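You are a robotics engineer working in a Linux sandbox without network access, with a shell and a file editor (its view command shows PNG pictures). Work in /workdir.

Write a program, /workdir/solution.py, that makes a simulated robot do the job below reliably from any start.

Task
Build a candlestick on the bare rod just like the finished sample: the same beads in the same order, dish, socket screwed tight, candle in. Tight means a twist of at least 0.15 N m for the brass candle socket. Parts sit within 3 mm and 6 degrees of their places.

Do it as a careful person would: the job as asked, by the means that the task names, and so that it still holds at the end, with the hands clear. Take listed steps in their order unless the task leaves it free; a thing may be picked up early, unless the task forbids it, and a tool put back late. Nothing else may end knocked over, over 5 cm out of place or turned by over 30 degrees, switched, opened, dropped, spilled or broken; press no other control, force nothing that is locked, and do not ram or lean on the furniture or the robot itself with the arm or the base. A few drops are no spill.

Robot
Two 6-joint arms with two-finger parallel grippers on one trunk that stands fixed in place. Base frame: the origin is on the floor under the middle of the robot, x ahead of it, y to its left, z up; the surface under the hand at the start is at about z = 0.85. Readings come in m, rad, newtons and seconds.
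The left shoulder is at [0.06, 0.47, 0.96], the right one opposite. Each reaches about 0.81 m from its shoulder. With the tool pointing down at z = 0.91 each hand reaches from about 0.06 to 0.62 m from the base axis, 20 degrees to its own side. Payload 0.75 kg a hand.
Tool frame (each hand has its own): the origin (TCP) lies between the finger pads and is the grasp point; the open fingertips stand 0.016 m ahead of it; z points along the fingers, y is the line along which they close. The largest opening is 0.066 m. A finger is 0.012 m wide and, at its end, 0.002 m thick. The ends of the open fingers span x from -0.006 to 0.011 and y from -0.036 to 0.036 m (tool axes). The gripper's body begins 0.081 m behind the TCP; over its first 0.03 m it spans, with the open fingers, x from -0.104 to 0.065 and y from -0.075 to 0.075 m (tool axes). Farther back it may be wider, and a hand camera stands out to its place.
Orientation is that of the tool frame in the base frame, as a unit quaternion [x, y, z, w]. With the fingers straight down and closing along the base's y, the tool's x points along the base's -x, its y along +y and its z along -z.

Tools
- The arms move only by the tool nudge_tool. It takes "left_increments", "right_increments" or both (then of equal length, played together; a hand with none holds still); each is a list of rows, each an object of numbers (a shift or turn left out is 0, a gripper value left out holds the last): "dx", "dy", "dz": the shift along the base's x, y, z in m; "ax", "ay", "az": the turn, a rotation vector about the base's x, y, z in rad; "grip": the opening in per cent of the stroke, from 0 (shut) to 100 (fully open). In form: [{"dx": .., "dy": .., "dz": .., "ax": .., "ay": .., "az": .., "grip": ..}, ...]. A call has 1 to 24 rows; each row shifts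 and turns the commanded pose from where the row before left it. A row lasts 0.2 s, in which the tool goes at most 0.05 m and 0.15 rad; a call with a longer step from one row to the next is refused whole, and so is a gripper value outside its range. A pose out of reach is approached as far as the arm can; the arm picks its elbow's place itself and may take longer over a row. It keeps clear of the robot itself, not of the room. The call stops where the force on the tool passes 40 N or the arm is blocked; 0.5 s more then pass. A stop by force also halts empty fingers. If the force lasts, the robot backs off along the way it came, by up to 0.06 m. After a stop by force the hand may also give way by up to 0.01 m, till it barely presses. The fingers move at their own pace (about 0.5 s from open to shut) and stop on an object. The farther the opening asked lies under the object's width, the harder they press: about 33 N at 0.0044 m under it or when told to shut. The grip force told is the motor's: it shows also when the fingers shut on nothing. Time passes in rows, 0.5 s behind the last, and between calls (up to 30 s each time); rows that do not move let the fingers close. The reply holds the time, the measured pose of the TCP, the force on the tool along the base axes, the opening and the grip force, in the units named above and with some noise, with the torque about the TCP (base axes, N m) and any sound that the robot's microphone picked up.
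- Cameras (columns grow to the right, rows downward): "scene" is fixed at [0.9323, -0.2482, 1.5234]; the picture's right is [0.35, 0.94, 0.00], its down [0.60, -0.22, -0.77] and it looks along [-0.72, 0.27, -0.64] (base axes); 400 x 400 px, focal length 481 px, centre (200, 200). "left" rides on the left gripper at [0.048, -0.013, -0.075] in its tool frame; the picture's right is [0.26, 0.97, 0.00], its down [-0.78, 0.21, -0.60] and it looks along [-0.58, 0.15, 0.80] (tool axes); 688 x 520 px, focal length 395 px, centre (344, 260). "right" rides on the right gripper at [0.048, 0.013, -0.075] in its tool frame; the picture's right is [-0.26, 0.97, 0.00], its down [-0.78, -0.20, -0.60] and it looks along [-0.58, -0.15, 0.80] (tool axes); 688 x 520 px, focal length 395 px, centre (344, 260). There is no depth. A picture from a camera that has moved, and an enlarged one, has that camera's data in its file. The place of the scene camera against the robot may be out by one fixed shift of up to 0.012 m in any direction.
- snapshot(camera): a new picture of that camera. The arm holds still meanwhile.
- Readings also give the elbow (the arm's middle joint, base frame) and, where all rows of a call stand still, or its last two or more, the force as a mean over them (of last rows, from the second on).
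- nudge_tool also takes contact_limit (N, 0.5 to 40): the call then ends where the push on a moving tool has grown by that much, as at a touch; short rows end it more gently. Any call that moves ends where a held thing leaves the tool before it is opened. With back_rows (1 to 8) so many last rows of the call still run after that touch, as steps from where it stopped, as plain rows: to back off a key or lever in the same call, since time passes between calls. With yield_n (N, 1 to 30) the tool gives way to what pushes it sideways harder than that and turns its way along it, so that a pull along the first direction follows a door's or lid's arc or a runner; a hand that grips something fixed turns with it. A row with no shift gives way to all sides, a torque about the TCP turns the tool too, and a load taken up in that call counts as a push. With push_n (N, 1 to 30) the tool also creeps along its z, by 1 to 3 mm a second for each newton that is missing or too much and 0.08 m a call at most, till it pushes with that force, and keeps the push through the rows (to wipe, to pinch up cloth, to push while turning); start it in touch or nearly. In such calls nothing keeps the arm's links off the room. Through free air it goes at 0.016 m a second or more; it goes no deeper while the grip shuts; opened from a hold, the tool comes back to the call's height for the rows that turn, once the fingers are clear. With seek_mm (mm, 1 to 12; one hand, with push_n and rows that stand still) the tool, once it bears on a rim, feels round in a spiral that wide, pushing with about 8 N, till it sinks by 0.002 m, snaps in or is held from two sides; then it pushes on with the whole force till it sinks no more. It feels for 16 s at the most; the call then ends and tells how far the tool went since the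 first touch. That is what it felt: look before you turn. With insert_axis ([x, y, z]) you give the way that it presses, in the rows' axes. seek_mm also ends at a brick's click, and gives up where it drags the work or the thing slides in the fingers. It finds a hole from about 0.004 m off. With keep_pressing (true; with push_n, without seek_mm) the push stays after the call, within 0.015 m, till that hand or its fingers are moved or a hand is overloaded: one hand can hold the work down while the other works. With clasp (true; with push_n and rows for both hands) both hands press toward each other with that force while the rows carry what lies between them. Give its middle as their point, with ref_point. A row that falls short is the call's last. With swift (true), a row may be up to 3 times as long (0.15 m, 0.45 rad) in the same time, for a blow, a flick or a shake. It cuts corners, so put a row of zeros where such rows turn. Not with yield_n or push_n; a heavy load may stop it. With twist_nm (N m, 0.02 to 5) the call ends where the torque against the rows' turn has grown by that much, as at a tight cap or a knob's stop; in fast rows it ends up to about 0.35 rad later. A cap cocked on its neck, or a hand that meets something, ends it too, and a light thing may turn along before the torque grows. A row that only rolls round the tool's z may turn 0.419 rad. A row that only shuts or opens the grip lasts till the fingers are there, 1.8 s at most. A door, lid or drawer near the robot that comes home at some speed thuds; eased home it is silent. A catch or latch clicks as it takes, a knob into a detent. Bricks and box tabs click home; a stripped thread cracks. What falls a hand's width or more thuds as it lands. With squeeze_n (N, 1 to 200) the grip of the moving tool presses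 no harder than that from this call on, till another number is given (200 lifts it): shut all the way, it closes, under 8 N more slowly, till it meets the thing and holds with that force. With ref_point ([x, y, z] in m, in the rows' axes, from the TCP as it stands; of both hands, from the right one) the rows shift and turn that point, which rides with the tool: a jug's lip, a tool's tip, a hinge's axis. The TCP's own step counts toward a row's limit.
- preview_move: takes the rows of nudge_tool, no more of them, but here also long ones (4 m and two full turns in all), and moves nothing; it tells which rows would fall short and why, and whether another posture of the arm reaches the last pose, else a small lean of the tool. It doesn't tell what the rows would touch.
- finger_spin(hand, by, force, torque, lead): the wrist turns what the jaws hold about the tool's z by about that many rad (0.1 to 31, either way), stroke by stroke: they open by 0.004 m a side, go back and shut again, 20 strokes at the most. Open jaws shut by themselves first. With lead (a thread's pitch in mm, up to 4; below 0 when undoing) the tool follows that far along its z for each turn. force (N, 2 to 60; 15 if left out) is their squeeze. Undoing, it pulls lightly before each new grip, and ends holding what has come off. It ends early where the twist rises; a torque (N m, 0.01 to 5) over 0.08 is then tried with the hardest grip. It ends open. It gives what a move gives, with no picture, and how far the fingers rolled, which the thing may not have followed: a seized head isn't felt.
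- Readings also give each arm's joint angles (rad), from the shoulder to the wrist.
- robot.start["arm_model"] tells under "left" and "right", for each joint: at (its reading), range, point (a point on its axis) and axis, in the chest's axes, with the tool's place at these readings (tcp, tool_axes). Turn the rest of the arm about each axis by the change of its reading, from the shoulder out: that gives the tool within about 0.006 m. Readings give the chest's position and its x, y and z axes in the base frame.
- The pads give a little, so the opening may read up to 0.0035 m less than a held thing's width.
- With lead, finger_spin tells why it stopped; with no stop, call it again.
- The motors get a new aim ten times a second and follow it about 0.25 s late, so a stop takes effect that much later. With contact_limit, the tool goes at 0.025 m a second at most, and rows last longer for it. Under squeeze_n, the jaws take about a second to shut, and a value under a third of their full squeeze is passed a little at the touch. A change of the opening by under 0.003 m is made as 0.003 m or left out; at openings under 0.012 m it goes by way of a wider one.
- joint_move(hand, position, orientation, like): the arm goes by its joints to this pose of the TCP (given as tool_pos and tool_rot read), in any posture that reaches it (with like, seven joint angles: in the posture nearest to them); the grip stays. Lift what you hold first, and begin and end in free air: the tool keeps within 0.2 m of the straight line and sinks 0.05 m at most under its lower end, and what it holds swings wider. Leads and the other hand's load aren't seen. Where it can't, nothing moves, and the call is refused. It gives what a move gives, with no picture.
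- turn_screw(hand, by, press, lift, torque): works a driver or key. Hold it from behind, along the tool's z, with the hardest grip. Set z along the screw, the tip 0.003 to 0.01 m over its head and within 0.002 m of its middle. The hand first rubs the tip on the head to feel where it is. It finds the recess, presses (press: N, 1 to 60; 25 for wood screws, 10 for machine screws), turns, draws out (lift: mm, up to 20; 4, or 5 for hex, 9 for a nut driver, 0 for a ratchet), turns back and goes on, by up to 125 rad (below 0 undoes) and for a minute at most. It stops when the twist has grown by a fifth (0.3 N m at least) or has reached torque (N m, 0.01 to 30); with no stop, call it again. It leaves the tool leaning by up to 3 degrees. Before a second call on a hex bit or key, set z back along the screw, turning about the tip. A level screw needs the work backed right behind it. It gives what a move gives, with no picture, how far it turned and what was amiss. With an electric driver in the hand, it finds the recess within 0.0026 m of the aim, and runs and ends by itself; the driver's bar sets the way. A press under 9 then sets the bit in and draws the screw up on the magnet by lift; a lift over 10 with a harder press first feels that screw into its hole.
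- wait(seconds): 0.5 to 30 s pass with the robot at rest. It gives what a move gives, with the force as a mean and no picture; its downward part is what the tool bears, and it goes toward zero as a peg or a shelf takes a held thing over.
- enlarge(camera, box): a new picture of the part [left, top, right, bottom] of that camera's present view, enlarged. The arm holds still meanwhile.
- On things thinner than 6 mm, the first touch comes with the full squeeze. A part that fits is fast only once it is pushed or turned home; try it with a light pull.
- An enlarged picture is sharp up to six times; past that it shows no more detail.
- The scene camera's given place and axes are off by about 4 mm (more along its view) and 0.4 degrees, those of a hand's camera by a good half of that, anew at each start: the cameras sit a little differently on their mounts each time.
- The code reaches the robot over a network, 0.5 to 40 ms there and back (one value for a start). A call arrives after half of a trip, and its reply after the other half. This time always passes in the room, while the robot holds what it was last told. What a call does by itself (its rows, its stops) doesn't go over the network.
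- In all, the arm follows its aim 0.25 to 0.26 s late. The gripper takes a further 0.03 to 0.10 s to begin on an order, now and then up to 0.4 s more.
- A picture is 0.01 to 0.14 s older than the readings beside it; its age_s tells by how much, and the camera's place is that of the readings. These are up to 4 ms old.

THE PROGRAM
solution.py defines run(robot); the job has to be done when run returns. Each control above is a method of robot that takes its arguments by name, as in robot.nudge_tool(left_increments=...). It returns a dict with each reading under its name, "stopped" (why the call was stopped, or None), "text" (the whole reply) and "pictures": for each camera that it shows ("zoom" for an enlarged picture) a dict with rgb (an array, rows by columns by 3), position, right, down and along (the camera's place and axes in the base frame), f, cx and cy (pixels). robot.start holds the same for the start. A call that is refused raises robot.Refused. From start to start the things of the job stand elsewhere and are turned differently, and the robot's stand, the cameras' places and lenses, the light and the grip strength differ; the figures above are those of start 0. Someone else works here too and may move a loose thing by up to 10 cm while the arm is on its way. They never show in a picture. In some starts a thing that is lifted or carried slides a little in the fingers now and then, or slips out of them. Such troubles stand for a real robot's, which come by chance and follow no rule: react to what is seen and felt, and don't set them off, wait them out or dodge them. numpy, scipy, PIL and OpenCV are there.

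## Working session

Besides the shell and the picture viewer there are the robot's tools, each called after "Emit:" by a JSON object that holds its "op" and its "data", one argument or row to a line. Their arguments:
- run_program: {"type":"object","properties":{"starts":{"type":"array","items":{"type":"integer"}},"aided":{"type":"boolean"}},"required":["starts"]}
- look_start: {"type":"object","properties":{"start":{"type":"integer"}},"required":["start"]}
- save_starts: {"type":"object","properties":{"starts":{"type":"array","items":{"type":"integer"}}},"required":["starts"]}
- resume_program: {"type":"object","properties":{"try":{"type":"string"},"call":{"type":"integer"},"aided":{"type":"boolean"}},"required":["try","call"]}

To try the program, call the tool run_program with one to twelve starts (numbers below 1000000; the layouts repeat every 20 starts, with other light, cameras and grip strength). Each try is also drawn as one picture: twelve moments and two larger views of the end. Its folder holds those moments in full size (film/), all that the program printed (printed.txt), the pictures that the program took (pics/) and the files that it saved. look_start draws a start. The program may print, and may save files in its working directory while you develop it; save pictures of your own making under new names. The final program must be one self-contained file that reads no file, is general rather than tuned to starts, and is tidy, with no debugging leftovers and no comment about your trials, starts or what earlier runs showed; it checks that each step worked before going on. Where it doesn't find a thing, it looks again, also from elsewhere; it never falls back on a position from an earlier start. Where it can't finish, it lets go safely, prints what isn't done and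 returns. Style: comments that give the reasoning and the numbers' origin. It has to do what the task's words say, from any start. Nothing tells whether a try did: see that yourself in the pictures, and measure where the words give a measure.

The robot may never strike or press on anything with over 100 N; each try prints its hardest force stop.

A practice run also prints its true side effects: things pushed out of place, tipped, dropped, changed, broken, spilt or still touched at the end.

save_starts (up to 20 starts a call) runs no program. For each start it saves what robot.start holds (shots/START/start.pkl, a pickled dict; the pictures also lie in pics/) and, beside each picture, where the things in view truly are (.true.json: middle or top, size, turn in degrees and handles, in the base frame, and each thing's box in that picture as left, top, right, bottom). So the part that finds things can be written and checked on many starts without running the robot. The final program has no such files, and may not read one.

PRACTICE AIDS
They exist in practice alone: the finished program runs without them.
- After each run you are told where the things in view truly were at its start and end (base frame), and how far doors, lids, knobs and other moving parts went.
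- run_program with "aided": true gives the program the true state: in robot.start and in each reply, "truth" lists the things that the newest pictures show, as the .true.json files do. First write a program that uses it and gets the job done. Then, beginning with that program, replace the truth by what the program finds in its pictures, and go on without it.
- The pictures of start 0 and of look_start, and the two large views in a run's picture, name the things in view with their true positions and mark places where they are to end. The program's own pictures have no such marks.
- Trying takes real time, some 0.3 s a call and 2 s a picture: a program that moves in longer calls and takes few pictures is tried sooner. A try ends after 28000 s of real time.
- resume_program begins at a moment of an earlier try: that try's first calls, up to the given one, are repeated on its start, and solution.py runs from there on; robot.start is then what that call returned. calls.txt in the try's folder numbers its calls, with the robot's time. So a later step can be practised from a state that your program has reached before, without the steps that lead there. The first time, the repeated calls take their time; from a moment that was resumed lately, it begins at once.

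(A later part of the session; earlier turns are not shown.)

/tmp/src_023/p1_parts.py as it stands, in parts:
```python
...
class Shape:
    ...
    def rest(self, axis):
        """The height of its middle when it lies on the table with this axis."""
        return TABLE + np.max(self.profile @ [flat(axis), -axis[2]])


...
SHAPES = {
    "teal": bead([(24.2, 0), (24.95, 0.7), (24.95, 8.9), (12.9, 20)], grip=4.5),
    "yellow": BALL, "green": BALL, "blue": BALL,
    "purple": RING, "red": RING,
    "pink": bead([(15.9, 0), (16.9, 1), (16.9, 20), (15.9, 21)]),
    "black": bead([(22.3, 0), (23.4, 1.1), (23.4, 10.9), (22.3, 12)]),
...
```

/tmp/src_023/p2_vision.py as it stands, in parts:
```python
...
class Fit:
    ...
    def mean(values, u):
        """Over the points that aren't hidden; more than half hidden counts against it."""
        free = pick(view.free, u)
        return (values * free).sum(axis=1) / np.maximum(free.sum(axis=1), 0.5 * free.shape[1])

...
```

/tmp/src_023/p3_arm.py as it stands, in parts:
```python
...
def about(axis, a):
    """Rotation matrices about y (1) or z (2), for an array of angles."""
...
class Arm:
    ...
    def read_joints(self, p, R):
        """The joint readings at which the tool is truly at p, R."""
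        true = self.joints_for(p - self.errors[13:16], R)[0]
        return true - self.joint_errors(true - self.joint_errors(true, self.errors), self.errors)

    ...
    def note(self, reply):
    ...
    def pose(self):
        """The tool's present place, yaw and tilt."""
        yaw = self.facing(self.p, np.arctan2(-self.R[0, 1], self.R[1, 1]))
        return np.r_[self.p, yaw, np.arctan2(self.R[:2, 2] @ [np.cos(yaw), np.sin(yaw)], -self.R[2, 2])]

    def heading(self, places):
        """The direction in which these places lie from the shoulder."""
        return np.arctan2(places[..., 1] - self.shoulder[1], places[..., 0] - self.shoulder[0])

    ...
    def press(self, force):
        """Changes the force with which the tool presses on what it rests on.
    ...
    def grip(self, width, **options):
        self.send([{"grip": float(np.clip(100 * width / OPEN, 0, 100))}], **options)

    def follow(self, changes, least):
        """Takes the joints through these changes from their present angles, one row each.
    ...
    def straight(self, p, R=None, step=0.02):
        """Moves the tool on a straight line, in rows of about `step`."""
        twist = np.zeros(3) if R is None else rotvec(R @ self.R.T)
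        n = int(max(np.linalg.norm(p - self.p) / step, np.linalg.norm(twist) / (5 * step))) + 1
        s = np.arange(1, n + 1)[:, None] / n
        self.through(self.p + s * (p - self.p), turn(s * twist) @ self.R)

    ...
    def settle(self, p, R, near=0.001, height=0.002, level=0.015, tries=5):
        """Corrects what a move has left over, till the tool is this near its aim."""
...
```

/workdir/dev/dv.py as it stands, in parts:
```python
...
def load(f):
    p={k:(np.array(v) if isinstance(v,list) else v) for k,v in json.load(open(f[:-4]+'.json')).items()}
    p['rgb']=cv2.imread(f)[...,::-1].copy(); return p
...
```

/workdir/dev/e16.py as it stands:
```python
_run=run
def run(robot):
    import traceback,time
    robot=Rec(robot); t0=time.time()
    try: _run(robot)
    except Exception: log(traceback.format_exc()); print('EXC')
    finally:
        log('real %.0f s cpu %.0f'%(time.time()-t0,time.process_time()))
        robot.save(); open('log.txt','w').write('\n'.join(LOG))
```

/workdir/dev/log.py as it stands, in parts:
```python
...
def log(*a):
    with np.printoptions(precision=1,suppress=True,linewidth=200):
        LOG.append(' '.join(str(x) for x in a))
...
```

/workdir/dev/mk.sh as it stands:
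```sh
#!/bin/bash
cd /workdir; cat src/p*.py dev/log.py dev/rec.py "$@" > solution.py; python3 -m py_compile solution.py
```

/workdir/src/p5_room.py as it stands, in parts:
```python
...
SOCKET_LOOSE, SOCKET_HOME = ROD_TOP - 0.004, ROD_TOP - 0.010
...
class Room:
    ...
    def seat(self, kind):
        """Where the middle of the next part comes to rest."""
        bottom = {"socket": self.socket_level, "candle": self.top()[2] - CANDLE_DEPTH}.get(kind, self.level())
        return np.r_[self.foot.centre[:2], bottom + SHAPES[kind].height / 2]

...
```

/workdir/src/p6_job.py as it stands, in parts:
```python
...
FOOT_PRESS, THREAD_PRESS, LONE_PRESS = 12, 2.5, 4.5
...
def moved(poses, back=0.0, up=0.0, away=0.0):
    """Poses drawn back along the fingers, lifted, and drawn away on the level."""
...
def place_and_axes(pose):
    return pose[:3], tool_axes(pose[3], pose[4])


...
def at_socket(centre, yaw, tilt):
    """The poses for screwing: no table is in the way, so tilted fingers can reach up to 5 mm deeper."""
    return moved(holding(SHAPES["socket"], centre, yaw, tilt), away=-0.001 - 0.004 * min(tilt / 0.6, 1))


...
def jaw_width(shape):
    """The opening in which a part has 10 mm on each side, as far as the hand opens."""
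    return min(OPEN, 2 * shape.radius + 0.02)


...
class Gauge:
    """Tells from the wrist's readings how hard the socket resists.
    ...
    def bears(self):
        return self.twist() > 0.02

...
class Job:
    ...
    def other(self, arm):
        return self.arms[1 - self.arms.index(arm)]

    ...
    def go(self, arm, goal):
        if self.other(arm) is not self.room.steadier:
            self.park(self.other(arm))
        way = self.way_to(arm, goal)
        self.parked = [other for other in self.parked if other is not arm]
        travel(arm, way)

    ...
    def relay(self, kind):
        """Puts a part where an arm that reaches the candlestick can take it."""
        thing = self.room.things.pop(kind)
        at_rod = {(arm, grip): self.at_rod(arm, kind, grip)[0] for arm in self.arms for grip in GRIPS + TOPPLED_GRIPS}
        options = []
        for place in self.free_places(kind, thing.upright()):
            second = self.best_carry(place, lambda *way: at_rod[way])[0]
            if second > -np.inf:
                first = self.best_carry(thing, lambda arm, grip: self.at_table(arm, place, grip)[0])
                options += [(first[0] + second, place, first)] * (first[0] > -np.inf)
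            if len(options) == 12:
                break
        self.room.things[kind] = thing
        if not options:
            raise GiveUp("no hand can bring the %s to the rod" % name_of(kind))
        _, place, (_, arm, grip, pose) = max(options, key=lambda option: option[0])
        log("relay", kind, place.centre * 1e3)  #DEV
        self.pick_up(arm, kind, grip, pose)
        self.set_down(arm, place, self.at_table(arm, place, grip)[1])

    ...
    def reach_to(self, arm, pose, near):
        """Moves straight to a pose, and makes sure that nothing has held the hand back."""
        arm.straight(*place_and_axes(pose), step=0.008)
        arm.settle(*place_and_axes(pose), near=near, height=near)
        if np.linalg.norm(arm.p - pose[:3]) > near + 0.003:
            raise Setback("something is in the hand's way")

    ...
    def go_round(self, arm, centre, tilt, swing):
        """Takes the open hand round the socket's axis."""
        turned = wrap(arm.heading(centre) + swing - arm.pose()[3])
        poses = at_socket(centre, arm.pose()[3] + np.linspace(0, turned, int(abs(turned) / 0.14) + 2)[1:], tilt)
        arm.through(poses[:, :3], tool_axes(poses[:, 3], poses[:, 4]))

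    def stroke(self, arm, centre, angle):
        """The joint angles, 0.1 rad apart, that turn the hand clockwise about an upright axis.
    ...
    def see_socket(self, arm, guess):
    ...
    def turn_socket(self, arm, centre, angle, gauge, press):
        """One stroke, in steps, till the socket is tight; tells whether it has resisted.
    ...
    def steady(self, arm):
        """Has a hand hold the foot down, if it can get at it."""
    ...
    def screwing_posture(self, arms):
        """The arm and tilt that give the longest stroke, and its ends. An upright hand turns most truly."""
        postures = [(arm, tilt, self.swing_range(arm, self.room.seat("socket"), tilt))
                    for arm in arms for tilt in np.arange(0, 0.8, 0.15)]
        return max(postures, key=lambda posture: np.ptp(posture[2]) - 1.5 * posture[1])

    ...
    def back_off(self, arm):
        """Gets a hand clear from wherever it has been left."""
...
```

View /workdir/dev/m.png

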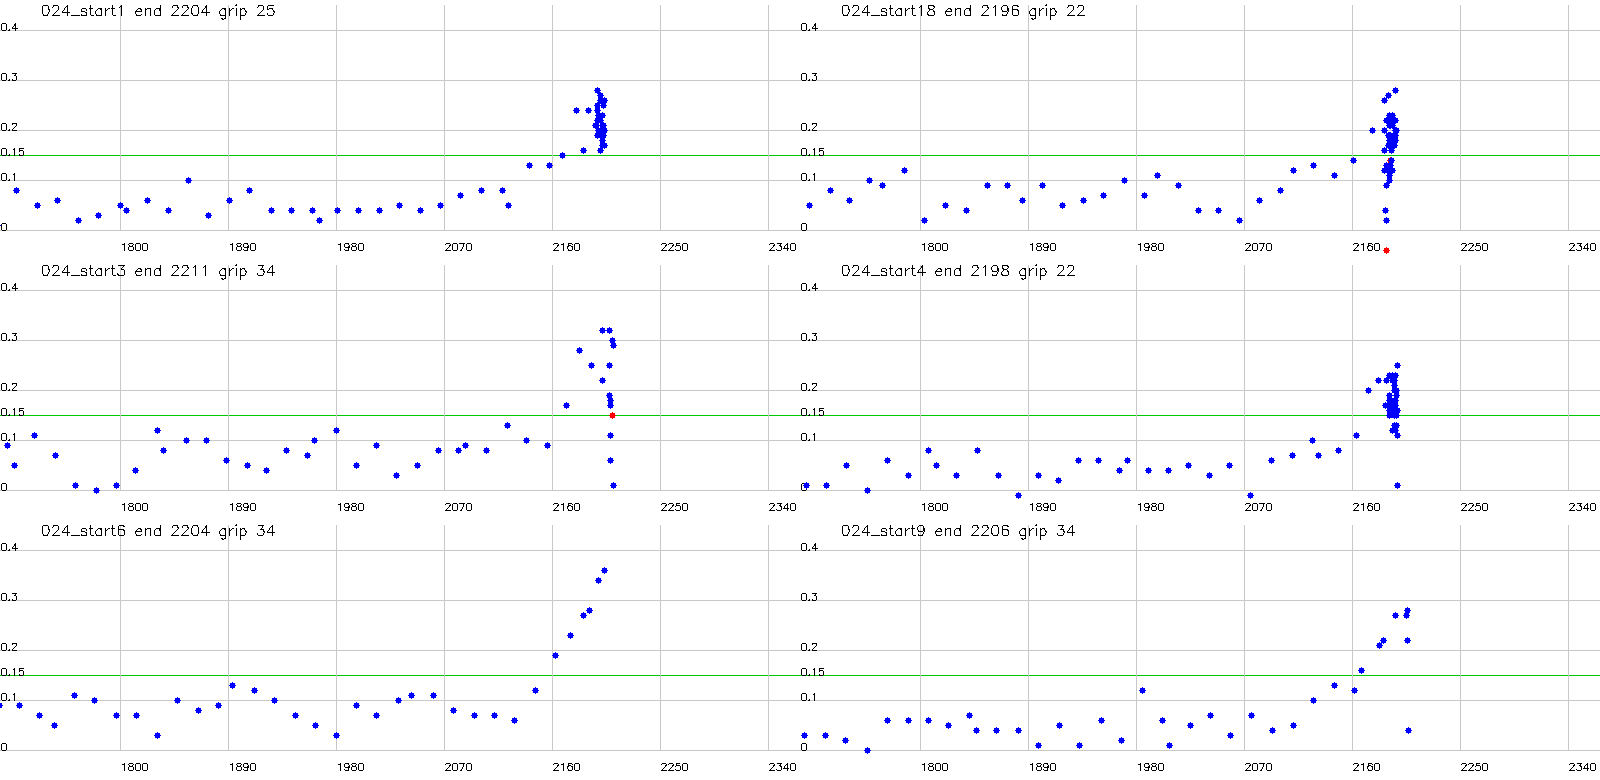

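```bash
cd /workdir; sed -n '/^screw/,/SCREWED/p' runs/024_start3/log.txt | cut -c1-130 | grep -v "socket sup" | sed -n '2,200p' | awk 'NR<12 || NR>28' | head -60; python3 - <<'E'
import pickle
D=pickle.load(open('/workdir/runs/024_start3/log.pkl','rb'))
for r in D['log'][698:702]: print(r['n'],r['call'],r['text'][:900],'\n')
print([t for t in D['log'][-30]['truth'] if 'socket' in t['name']])
E
```

```text
  twist/Fz/tilt 5 5 3 -2 6 4 7 7 | 4 4 3 0 -4 -4 -4 -5 | 0 0 0 0 0 0 0 0
  end [-1.8  1.5  2.1] Fz -5 T 0.07 w 47.0 [0.447, -0.078, 1.039] -95.0 0 332.0
  twist/Fz/tilt 5 2 5 -0 6 3 2 1 | 8 9 7 2 2 1 1 -0 | 0 0 0 0 0 0 0 0
  end [-0.  -0.2  0.4] Fz -0 T 0.08 w 26.4 [0.447, -0.078, 1.038] -95.0 0 206.0
  twist/Fz/tilt 8 -0 1 -1 4 -0 2 1 | 8 8 7 -6 1 0 -0 0 | 0 0 0 0 0 0 0 0
  end [-0.2 -0.4 -0.4] Fz 0 T 0.09 w 26.6 [0.446, -0.078, 1.038] -95.0 0 80.0
  twist/Fz/tilt 6 4 2 -4 2 -2 1 1 | 8 8 8 2 1 1 0 -0 | 0 0 0 0 0 0 0 0
  end [-0.4 -0.8 -0.5] Fz -0 T 0.09 w 26.6 [0.446, -0.079, 1.037] -96.0 0 315.0
  twist/Fz/tilt 1 2 1 -2 3 -0 -1 -2 | 9 8 8 6 2 1 1 2 | 0 0 0 0 0 0 0 0
  end [-0.4 -0.5  0. ] Fz 2 T 0.06 w 26.4 [0.446, -0.079, 1.037] -96.0 0 190.0
  twist/Fz/tilt 1 0 0 0 8 2 4 3 | 8 9 7 -1 1 1 -1 -0 | 0 0 0 0 0 0 0 0
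  twist/Fz/tilt 2 -1 -4 -5 -5 -4 4 -0 | 9 8 7 8 1 1 0 -1 | 0 0 0 0 0 0 0 0
  end [-1.  -0.6 -0.7] Fz -1 T 0.08 w 26.5 [0.445, -0.081, 1.034] -98.0 0 11.0
  twist/Fz/tilt 1 2 1 0 -1 0 -1 2 | 8 8 7 4 2 1 -0 0 | 0 0 0 0 0 0 0 0
  end [-0.  -0.6 -0.3] Fz 0 T 0.10 w 26.2 [0.445, -0.081, 1.033] -98.0 0 245.0
  twist/Fz/tilt 3 -3 4 -2 -0 0 0 1 | 7 7 7 4 1 -0 0 0 | 0 0 0 0 0 0 0 0
  end [-0.2 -0.7 -0.1] Fz 0 T 0.09 w 26.4 [0.445, -0.081, 1.033] -98.0 0 119.0
  bears 0.115 sure 0.031 [1.2 0.1 0.6] Fz 2 T 0.17 w 26.2 [0.445, -0.082, 1.033] -99.0 0 35.0
  bears 0.211 sure 0.127 [ 1.5 -0.2  0.6] Fz 1 T 0.28 w 26.2 [0.445, -0.082, 1.033] -99.0 0 24.0
  bears 0.171 sure 0.132 [ 1.6 -0.4  0.7] Fz 1 T 0.25 w 26.2 [0.445, -0.082, 1.033] -99.0 0 14.0
  bears 0.241 sure 0.159 [ 1.9 -1.   0.4] Fz 1 T 0.32 w 26.2 [0.445, -0.082, 1.033] -99.0 0 5.0
  bears 0.136 sure 0.148 [ 3.1 -1.9  0.5] Fz 0 T 0.22 w 25.6 [0.444, -0.082, 1.033] -99.0 0 5.0
  twist/Fz/tilt -1 5 5 4 12 21 17 24 14 | 8 9 7 7 2 1 1 1 0 | 0 0 0 0 0 0 0 0 0
  end [ 3.1 -1.9  0.5] Fz 0 T 0.22 w 25.6 [0.444, -0.082, 1.033] -99.0 0 5.0
  bears 0.160 sure 0.076 [ 0.2 -0.9 -0.1] Fz 8 T 0.25 w 26.5 [0.445, -0.082, 1.033] -99.0 0 359.0
  bears 0.230 sure 0.146 [-0.1  0.5 -0.2] Fz 7 T 0.32 w 26.4 [0.445, -0.082, 1.033] -99.0 0 359.0
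  bears 0.124 sure 0.123 [0.8 2.2 0.2] Fz 7 T 0.19 w 25.7 [0.444, -0.083, 1.033] -100.0 0 359.0
  bears 0.007 sure 0.088 [ 2.4 -1.  -0.1] Fz 7 T 0.06 w 25.1 [0.445, -0.087, 1.033] -105.0 0 358.0
  bears 0.069 sure 0.080 [ 3.  -0.7  0.6] Fz 7 T 0.11 w 23.6 [0.443, -0.088, 1.033] -105.0 1 358.0
  bears 0.122 sure 0.084 [ 4.1 -3.3  1.1] Fz 1 T 0.17 w 22.9 [0.442, -0.09, 1.034] -109.0 1 358.0
  bears 0.125 sure 0.088 [ 6.1 -4.6  0.9] Fz 2 T 0.18 w 22.1 [0.441, -0.091, 1.034] -111.0 1 358.0
  bears 0.081 sure 0.085 [ 7.  -5.9  1.9] Fz 2 T 0.15 w 20.6 [0.438, -0.091, 1.034] -111.0 2 357.0
SETBACK put_on ('socket',) stopped in row 2 (right hand): the held thing left the tool; the commanded pose is now the measured one
  stands seen 0.75 sup 0.60 [-1.1 -0.9  0. ]
  find foot [446.9 -94.2 862. ] merit 0.96
   seated sup 0.45 seen 0.20 inside 0.00 [ 0.5  0.6 -0.4] lean 0.000
   seated sup 1.00 seen 0.36 inside 0.93 [-0.5 -0.2  0.3] lean 0.002
   seated sup 0.99 seen 1.00 inside 0.86 [-0.5 -0.3  0.3] lean 0.001
steady left merit 1.37 swing 0.64
   foot sup 0.94 seen 0.64 [-0.3 -0.3  0.6] [-125.3   71.6  138.7  116.    70.  -154.7]
   touch [ 1.2 -1.9  2.6] [-1.5  3.7  2.5]
   pressed [-0.2  0.3  1.8] [ 3.9 -7.9 21. ]
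    [ -45.5   17.8 -157.1] Fz 21 T 0.01 w 29.6 [0.446, -0.094, 1.033] -112.0 0 358.0
screw right tilt 0.45 1.3 -1.3
  twist/Fz/tilt 9 2 6 4 0 6 6 3 7 | 3 3 3 2 -4 -4 -4 -4 -6 | 0 0 0 0 0 0 0 0 0
  end [ 1.3 -2.2  0.3] Fz -6 T 0.07 w 48.0 [0.446, -0.093, 1.033] -112.0 0 358.0
  bears 0.245 sure 0.161 [ 0.  -1.   0.2] Fz 8 T 0.30 w 26.6 [0.446, -0.093, 1.033] -112.0 0 357.0
  twist/Fz/tilt 24 | 8 | 0
  end [ 0.  -1.   0.2] Fz 8 T 0.30 w 26.6 [0.446, -0.093, 1.033] -112.0 0 357.0
  bears 0.235 sure 0.151 [ 0.3 -0.3 -1. ] Fz 8 T 0.29 w 26.6 [0.446, -0.093, 1.033] -112.0 0 356.0
  bears 0.235 sure 0.176 [-0.1  1.9 -0.4] Fz 8 T 0.29 w 26.2 [0.446, -0.093, 1.033] -112.0 0 356.0
  twist/Fz/tilt 24 24 | 8 8 | 0 0
  end [-0.1  1.9 -0.4] Fz 8 T 0.29 w 26.2 [0.446, -0.093, 1.033] -112.0 0 356.0
   steadier [402.3 -76.8 887.7] [ 3.9 -7.9 21. ]
SCREWED proofs 2 most 0.176 strained 5 level 0.0
699 nudge_tool clock: 878.4
left_tool_pos: [0.4027, -0.0602, 0.8859]
left_tool_rot: [0.137, 0.885, -0.091, 0.435]
left_ft_force: [-1.3, -0.7, 20.8]
left_wrist_torque: [-0.35, -0.08, 0.03]
left_gripper_width: 0.0307
left_grasp_force: 0.7
left_joint angles: [1.183, 0.733, 0.0, 1.307, -1.103, 0.714, 1.613]
left_elbow: [0.153, 0.243, 1.1431]
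right_tool_pos: [0.4547, -0.0879, 1.0467]
right_tool_rot: [-0.187, 0.957, 0.054, 0.213]
right_ft_force: [-0.5, -6.1, 1.7]
right_wrist_torque: [0.02, -0.03, 0.18]
right_gripper_width: 0.0221
right_grasp_force: 32.8
right_joint angles: [0.827, 0.391, 0.0, 1.138, -0.175, 1.204, 0.469]
right_elbow: [0.1738, -0.345, 1.2149]
right joints allow a turn about the tool's z of: [2.443, -3.491]
chest position: [-0.0001, -0.0, 0.96]
chest axes: [[1.0, 0.0, 0.0003], [0.0, 1.0, 0.0], [-0.0003, 0.0, 1.0]] 

700 nudge_tool clock: 879.3
left_tool_pos: [0.4026, -0.0603, 0.8861]
left_tool_rot: [0.137, 0.886, -0.09, 0.435]
left_ft_force: [-2.7, 1.2, 22.3]
left_wrist_torque: [-0.36, -0.02, -0.13]
left_gripper_width: 0.0304
left_grasp_force: 0.0
left_joint angles: [1.183, 0.733, 0.0, 1.307, -1.103, 0.714, 1.613]
left_elbow: [0.153, 0.243, 1.1431]
right_tool_pos: [0.4558, -0.0902, 1.0471]
right_tool_rot: [-0.087, 0.972, 0.033, 0.216]
right_ft_force: [-1.2, -8.3, 1.5]
right_wrist_torque: [0.05, -0.01, 0.15]
right_gripper_width: 0.0206
right_grasp_force: 33.0
right_joint angles: [0.853, 0.422, 0.0, 1.087, -0.258, 1.274, 0.705]
right_elbow: [0.176, -0.3361, 1.209]
right joints allow a turn about the tool's z of: [2.269, -3.665]
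chest position: [-0.0002, 0.0001, 0.96]
chest axes: [[1.0, 0.0, 0.0003], [0.0, 1.0, -0.0001], [-0.0003, 0.0001, 1.0]] 

701 nudge_tool clock: 880.7
left_tool_pos: [0.4015, -0.0607, 0.8866]
left_tool_rot: [0.135, 0.885, -0.091, 0.435]
left_ft_force: [-0.7, -0.6, 1.7]
left_wrist_torque: [0.01, 0.04, 0.06]
left_gripper_width: 0.0304
left_grasp_force: 0.0
left_joint angles: [1.185, 0.733, 0.0, 1.307, -1.105, 0.717, 1.618]
left_elbow: [0.1519, 0.2429, 1.1429]
right_tool_pos: [0.4575, -0.091, 1.0491]
right_tool_rot: [0.011, 0.976, 0.011, 0.219]
right_ft_force: [6.1, 4.9, 4.1]
right_wrist_torque: [-0.13, 0.18, -0.07]
right_gripper_width: 0.0
right_grasp_force: 25.6
right_joint angles: [0.878, 0.475, 0.0, 0.997, -0.332, 1.377, 0.915]
right_elbow: [0.181, -0.3241, 1.2001]
right joints allow a turn about the tool's z of: [2.094, -3.84]
chest position: [0.0001, -0.0, 0.96]
chest axes: [[1.0, 0.0, 0.0], [0.0, 1.0, 0.0], [0.0, 0.0, 1.0]]
stopped in row 2 (right hand): the held thing left the tool; the commanded pose is now the measu 

702 wait clock: 881.7
left_tool_pos: [0.4015, -0.0608, 0.8866]
left_tool_rot: [0.135, 0.885, -0.092, 0.435]
left_ft_force: [-0.9, -0.8, 0.3]
left_mean force: [-0.31, 0.21, 0.68]
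left_wrist_torque: [0.05, 0.01, 0.04]
left_gripper_width: 0.0305
left_grasp_force: 0.0
left_joint angles: [1.185, 0.733, 0.0, 1.307, -1.105, 0.717, 1.618]
left_elbow: [0.1519, 0.2429, 1.1429]
right_tool_pos: [0.4576, -0.0912, 1.0491]
right_tool_rot: [0.011, 0.976, 0.01, 0.219]
right_ft_force: [5.7, 4.1, 4.3]
right_mean force: [5.6, 4.58, 4.18]
right_wrist_torque: [-0.11, 0.16, -0.05]
right_gripper_width: 0.0
right_grasp_force: 25.9
right_joint angles: [0.878, 0.475, 0.0, 0.997, -0.332, 1.377, 0.915]
right_elbow: [0.181, -0.3241, 1.2001]
chest position: [0.0001, -0.0, 0.96]
chest axes: [[1.0, 0.0, 0.0], [0.0, 1.0, 0.0], [0.0, 0.0, 1.0]] 

[{'name': 'brass candle socket', 'centre': [0.446, -0.093, 1.033], 'size': [0.028, 0.028, 0.03], 'yaw': -116.0, 'tilt': 0, 'foot_top_z': [1.018, 1.048]}]
```

```bash
cd /workdir; sed -i 's/options += \[(first\[0\] + second, place, first)\] \* (first\[0\] > -np.inf)/options += [(first[0] + second, place, first)] if first[0] > -np.inf else []/' src/p6_job.py; grep -n "first\[0\] + second" src/p6_job.py; cat > dev/e17.py <<'E'
def _screw(self):
    room, shape = self.room, SHAPES["socket"]
    arm = self.screwing_posture(self.arms)[0]
    self.steady(self.other(arm)); st=room.steadier
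    _, tilt, (first, last) = self.screwing_posture([arm])
    log("screw", arm.name, "tilt %.2f" % tilt, "%.1f %.1f" % (first, last))
    centre, retreat = room.seat("socket"), {"away": 0.04} if tilt > 0.4 else {"back": 0.04}
    self.go(arm, moved(at_socket(centre, arm.heading(centre), tilt), **retreat))
    arm.grip(jaw_width(shape))
    centre = self.see_socket(arm, centre)
    self.reach_to(arm, at_socket(centre, arm.heading(centre), tilt), 0.002)
    gauge = Gauge()
    self.go_round(arm, centre, tilt, first)
    self.turn_socket(arm, centre, first - last, gauge, 0)
    C=[centre]
    def take(swing,squeeze,up=0,away=0):
        self.go_round(arm, C[0], tilt, swing)
        c=C[0]=self.see_socket(arm, C[0])
        arm.settle(*place_and_axes(moved(at_socket(c, arm.heading(c) + swing, tilt),up=up,away=away)), near=0.001, height=0.0015)
        arm.grip(0, squeeze_n=squeeze); arm.rest()
        return c
    def rel():
        T=self.robot.truth; return (T['socket']['yaw']-T['foot']['yaw'])%360
    def gf(): return self.robot.log[-1][arm.name+'_grasp_force']
    take(first,200); W=22 if gf()>26 else 200; log('full grip',gf()); arm.grip(jaw_width(shape))
    for i in range(30):
        c=take(first,W); plan=self.stroke(arm,c,first-last); at=0; gauge.readings=[]; o=[]
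        while at<len(plan)-1 and not gauge.bears():
            to=min(at+3,len(plan)-1); arm.follow(plan[at+1:to+1]-plan[at],.003); at=to; gauge.readings.append((at,arm.twist)); o.append((arm.twist*100,arm.force[2]))
        log('  run',np.array(o).T.round().astype(int).tolist()); self.st('  end',arm,c,tilt)
        arm.grip(jaw_width(shape))
        if gauge.bears() and room.socket_level<SOCKET_HOME+.0012: break
        gauge.idle+=gauge.readings
    log('idle',np.mean([r for _,r in gauge.idle]),np.std([r for _,r in gauge.idle]))
    def steps(name,squeeze,n,size,swing=first-.2,rows=1,**k):
        c=take(swing,squeeze,**k); R=about(2,-size*np.arange(n*rows+1)/rows); plan=np.unwrap(arm.read_joints(c+R@(arm.p-c),R@arm.R),axis=0); o=[]; r0=rel(); g=gf(); w=arm.width
        for i in range(n):
            arm.follow(plan[i*rows+1:(i+1)*rows+1]-plan[i*rows],.001); t=arm.twist; o.append((t*100,arm.force[2],(r0-rel()+180)%360-180,(arm.width-w)*1e4))
        arm.rest(2); log('T',name,'grip %.0f from %d'%(g,r0),np.array(o).T.round().astype(int).tolist(),'after rest %.2f'%arm.twist); self.st('      ',arm,c,tilt)
        arm.grip(jaw_width(shape))
    def probe(nm,squeeze,per=.1):
        c=take(first-.2,squeeze); R=about(2,-per*np.arange(int(.6/per)+1)); plan=np.unwrap(arm.read_joints(c+R@(arm.p-c),R@arm.R),axis=0); r0=rel(); y0=arm.pose()[3]
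        old=arm.send; arm.send=lambda rows,**k: old(rows,twist_nm=nm)
        try: arm.follow(plan[1:]-plan[0],.001); res='no stop'
        except Setback as e: res=str(e)
        arm.send=old
        log('P',nm,'per',per,'from %d to %d'%(r0,rel()),'turned %.2f'%(y0-arm.pose()[3]),'T %.2f'%arm.twist,res,self.robot.log[-1][st.name+'_ft_force'])
        arm.grip(jaw_width(shape))
        if self.robot.log[-1][st.name+'_ft_force'][2]<10:
            st.note(self.robot.log[-1]); st.push=0; st.command=st.read; st.press(FOOT_PRESS); log('   again',st.force)
    try:
        for i in range(3): steps('plain',W,4,.15)
        for nm in(.15,.17,.19,.21,.24): probe(nm,W)
        steps('deep',W,4,.15,up=-.004); steps('shallow',W,4,.15,up=.007); steps('slow',W,4,.1,rows=8); steps('tiny',W,12,.02); steps('mid',W,4,.15,swing=0)
        steps('plain',W,4,.15)
        steps('full tiny',200,14,.012)
        steps('undo tiny',200,10,-.012,swing=0)
        for nm in(.17,.21,.25,.3): probe(nm,200)
    except Setback as e: log('EXP SETBACK',e)
    arm.straight(*place_and_axes(moved(arm.pose(), **retreat)), step=0.01)
    self.back_off(st); room.socket_level = SOCKET_HOME
Job.screw=_screw
E
dev/mk.sh dev/e17.py dev/e16.py
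```

```text
321:                options += [(first[0] + second, place, first)] if first[0] > -np.inf else []
```

Emit:
{"op": "run_program", "data": {
  "starts": [4,9,18,6],
  "aided": true
}}

```text
start 4: the program ran to its end; ended at 1249 s after 1024 calls; force stops 0; side effects: none; picture: runs/025_start4/film.png
truly, at the start (base frame, m): candlestick foot middle [0.32, -0.03, 0.939], turned -97.0 degrees; teal cone bead middle [0.312, -0.348, 0.86], turned -11.0 degrees; yellow ball bead middle [0.274, 0.245, 0.863], turned 101.0 degrees; purple ring bead middle [0.471, -0.152, 0.857], turned -83.0 degrees; pink drum bead middle [0.379, 0.116, 0.861], turned 168.0 degrees; black disc bead middle [0.279, -0.136, 0.856], turned -93.0 degrees; orange spindle bead middle [0.292, 0.091, 0.86], turned -97.0 degrees; green ball bead middle [0.267, -0.213, 0.863], turned -6.0 degrees; grey drip dish middle [0.446, 0.101, 0.854], turned -4.0 degrees; cream candle middle [0.295, -0.274, 0.89], turned -43.0 degrees; brass candle socket middle [0.405, -0.297, 0.865], turned 151.0 degrees; blue ball bead middle [0.356, -0.13, 0.863], turned -90.0 degrees; finished sample candlestick middle [0.404, 0.215, 0.98], turned -75.0 degrees; red ring bead middle [0.452, -0.02, 0.857], turned -90.0 degrees; candle block middle [0.438, -0.22, 0.862], turned -90.0 degrees; clean paper cup middle [0.55, -0.05, 0.892], turned -80.0 degrees
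truly, at the end (base frame, m): candlestick foot middle [0.318, -0.056, 0.939], turned 51.0 degrees; teal cone bead middle [0.317, -0.056, 0.884], turned 152.0 degrees; yellow ball bead middle [0.318, -0.055, 0.907], turned -154.0 degrees; purple ring bead middle [0.317, -0.056, 0.927], turned 68.0 degrees; pink drum bead middle [0.317, -0.055, 0.945], turned -119.0 degrees; black disc bead middle [0.318, -0.055, 0.962], turned 110.0 degrees; orange spindle bead middle [0.318, -0.055, 0.978], turned 76.0 degrees; green ball bead middle [0.318, -0.055, 1.001], turned -130.0 degrees; grey drip dish middle [0.318, -0.055, 1.018], turned 100.0 degrees; cream candle middle [0.318, -0.055, 1.07], turned -59.0 degrees; brass candle socket middle [0.318, -0.056, 1.033], turned -118.0 degrees; finished sample candlestick middle [0.404, 0.215, 0.98], turned -75.0 degrees; candle block middle [0.438, -0.22, 0.862], turned -90.0 degrees; blue ball bead middle [0.356, -0.13, 0.863], turned -90.0 degrees; scale tare button middle [0.544, -0.285, 0.869], slid to -0.0 (shut 0.0, open 0.002); clean paper cup middle [0.54, 0.235, 0.892], turned -95.0 degrees
truly, parts that move: scale tare button slides from 0 (shut) to 2 (open) mm: -0 at the start, -0 to -0 on the way, -0 at the end

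start 9: the program ran to its end; ended at 1154 s after 960 calls; force stops 0; side effects: none; picture: runs/025_start9/film.png
truly, at the start (base frame, m): candlestick foot middle [0.303, 0.098, 0.939], turned 9.0 degrees; teal cone bead middle [0.36, -0.174, 0.86], turned -18.0 degrees; yellow ball bead middle [0.298, 0.207, 0.863], turned -8.0 degrees; purple ring bead middle [0.421, -0.015, 0.857], turned -65.0 degrees; pink drum bead middle [0.29, 0.326, 0.861], turned 28.0 degrees; black disc bead middle [0.278, -0.003, 0.856], turned -86.0 degrees; orange spindle bead middle [0.361, 0.201, 0.86], turned -97.0 degrees; green ball bead middle [0.278, -0.139, 0.863], turned -131.0 degrees; grey drip dish middle [0.438, 0.2, 0.855], turned -93.0 degrees; cream candle middle [0.277, -0.277, 0.89], turned 55.0 degrees; brass candle socket middle [0.334, -0.105, 0.865], turned -121.0 degrees; finished sample candlestick middle [0.405, 0.301, 0.98], turned -86.0 degrees; steel plate middle [0.583, -0.453, 0.864], turned -90.0 degrees; steel plate middle [0.583, -0.452, 0.86], turned -90.0 degrees; clean paper cup middle [0.54, 0.335, 0.892], turned -95.0 degrees; clean paper cup middle [0.55, 0.24, 0.892], turned -40.0 degrees
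truly, at the end (base frame, m): candlestick foot middle [0.304, 0.129, 0.939], turned 96.0 degrees; teal cone bead middle [0.304, 0.129, 0.884], turned 30.0 degrees; yellow ball bead middle [0.303, 0.129, 0.907], turned 51.0 degrees; purple ring bead middle [0.304, 0.129, 0.927], turned 72.0 degrees; pink drum bead middle [0.303, 0.129, 0.945], turned 72.0 degrees; black disc bead middle [0.304, 0.129, 0.962], turned 36.0 degrees; orange spindle bead middle [0.304, 0.129, 0.978], turned -52.0 degrees; green ball bead middle [0.304, 0.129, 1.001], turned -49.0 degrees; grey drip dish middle [0.304, 0.129, 1.018], turned -107.0 degrees; cream candle middle [0.304, 0.13, 1.07], turned 47.0 degrees; brass candle socket middle [0.304, 0.129, 1.033], turned -65.0 degrees; finished sample candlestick middle [0.405, 0.301, 0.98], turned -86.0 degrees; clean paper cup middle [0.54, 0.335, 0.892], turned -95.0 degrees; candle block middle [0.438, -0.12, 0.862], turned -90.0 degrees; clean paper cup middle [0.55, 0.24, 0.892], turned -40.0 degrees
truly, parts that move: scale tare button slides from 0 (shut) to 2 (open) mm: -0 at the start, -0 to -0 on the way, -0 at the end

start 18: the program ran to its end; ended at 1177 s after 976 calls; force stops 0; side effects: none; picture: runs/025_start18/film.png
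truly, at the start (base frame, m): candlestick foot middle [0.395, -0.02, 0.939], turned -90.0 degrees; teal cone bead middle [0.353, -0.244, 0.86], turned 18.0 degrees; yellow ball bead middle [0.31, -0.012, 0.863], turned -113.0 degrees; purple ring bead middle [0.48, -0.126, 0.857], turned 170.0 degrees; pink drum bead middle [0.314, 0.169, 0.861], turned 22.0 degrees; black disc bead middle [0.346, -0.118, 0.856], turned -105.0 degrees; orange spindle bead middle [0.379, 0.092, 0.86], turned 43.0 degrees; green ball bead middle [0.459, -0.299, 0.863], turned -41.0 degrees; grey drip dish middle [0.482, 0.108, 0.855], turned -94.0 degrees; cream candle middle [0.387, -0.317, 0.89], turned 171.0 degrees; brass candle socket middle [0.42, -0.212, 0.865], turned 38.0 degrees; blue ball bead middle [0.406, -0.13, 0.863], turned -90.0 degrees; finished sample candlestick middle [0.444, 0.211, 0.98], turned -82.0 degrees; red ring bead middle [0.502, -0.02, 0.857], turned -90.0 degrees; candle block middle [0.488, -0.22, 0.862], turned -90.0 degrees; clean paper cup middle [0.6, -0.05, 0.892], turned -80.0 degrees
truly, at the end (base frame, m): candlestick foot middle [0.4, -0.069, 0.939], turned 176.0 degrees; teal cone bead middle [0.4, -0.069, 0.884], turned -1.0 degrees; yellow ball bead middle [0.401, -0.069, 0.907], turned 117.0 degrees; purple ring bead middle [0.4, -0.068, 0.927], turned 114.0 degrees; pink drum bead middle [0.4, -0.069, 0.945], turned -122.0 degrees; black disc bead middle [0.4, -0.069, 0.962], turned -154.0 degrees; orange spindle bead middle [0.4, -0.068, 0.978], turned -87.0 degrees; green ball bead middle [0.4, -0.069, 1.001], turned -157.0 degrees; grey drip dish middle [0.399, -0.069, 1.018], turned 140.0 degrees; cream candle middle [0.4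, -0.069, 1.07], turned -130.0 degrees; brass candle socket middle [0.4, -0.069, 1.033], turned -26.0 degrees; finished sample candlestick middle [0.444, 0.211, 0.98], turned -82.0 degrees; blue ball bead middle [0.405, -0.136, 0.863], turned -81.0 degrees; candle block middle [0.488, -0.22, 0.862], turned -90.0 degrees
truly, parts that move: scale tare button slides from 0 (shut) to 2 (open) mm: -0 at the start, -0 to -0 on the way, -0 at the end

start 6: the program ran to its end; ended at 1200 s after 980 calls; force stops 0; side effects: none; picture: runs/025_start6/film.png
truly, at the start (base frame, m): candlestick foot middle [0.445, 0.08, 0.939], turned -90.0 degrees; teal cone bead middle [0.427, -0.1, 0.86], turned 12.0 degrees; yellow ball bead middle [0.359, 0.053, 0.863], turned -134.0 degrees; purple ring bead middle [0.376, 0.204, 0.857], turned -1.0 degrees; pink drum bead middle [0.407, 0.274, 0.861], turned -7.0 degrees; black disc bead middle [0.397, -0.026, 0.856], turned -91.0 degrees; orange spindle bead middle [0.448, 0.189, 0.86], turned -75.0 degrees; green ball bead middle [0.544, -0.25, 0.863], turned -71.0 degrees; grey drip dish middle [0.534, 0.193, 0.855], turned -89.0 degrees; cream candle middle [0.398, -0.217, 0.89], turned 15.0 degrees; brass candle socket middle [0.428, -0.162, 0.865], turned 29.0 degrees; blue ball bead middle [0.456, -0.03, 0.863], turned -90.0 degrees; finished sample candlestick middle [0.509, 0.31, 0.98], turned -77.0 degrees; candle block middle [0.538, -0.12, 0.862], turned -90.0 degrees; red ring bead middle [0.552, 0.08, 0.857], turned -90.0 degrees; clean paper cup middle [0.64, 0.145, 0.892], turned -125.0 degrees
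truly, at the end (base frame, m): candlestick foot middle [0.443, 0.096, 0.939], turned -116.0 degrees; teal cone bead middle [0.442, 0.096, 0.884], turned -2.0 degrees; yellow ball bead middle [0.442, 0.096, 0.907], turned -168.0 degrees; purple ring bead middle [0.442, 0.096, 0.927], turned -60.0 degrees; pink drum bead middle [0.442, 0.096, 0.945], turned -76.0 degrees; black disc bead middle [0.443, 0.096, 0.962], turned -132.0 degrees; orange spindle bead middle [0.442, 0.096, 0.978], turned -146.0 degrees; green ball bead middle [0.443, 0.096, 1.001], turned -104.0 degrees; grey drip dish middle [0.443, 0.096, 1.018], turned -132.0 degrees; cream candle middle [0.443, 0.096, 1.07], turned -18.0 degrees; brass candle socket middle [0.443, 0.096, 1.033], turned -18.0 degrees; finished sample candlestick middle [0.509, 0.31, 0.98], turned -77.0 degrees
truly, parts that move: scale tare button slides from 0 (shut) to 2 (open) mm: -0 at the start, -0 to -0 on the way, -0 at the end
```

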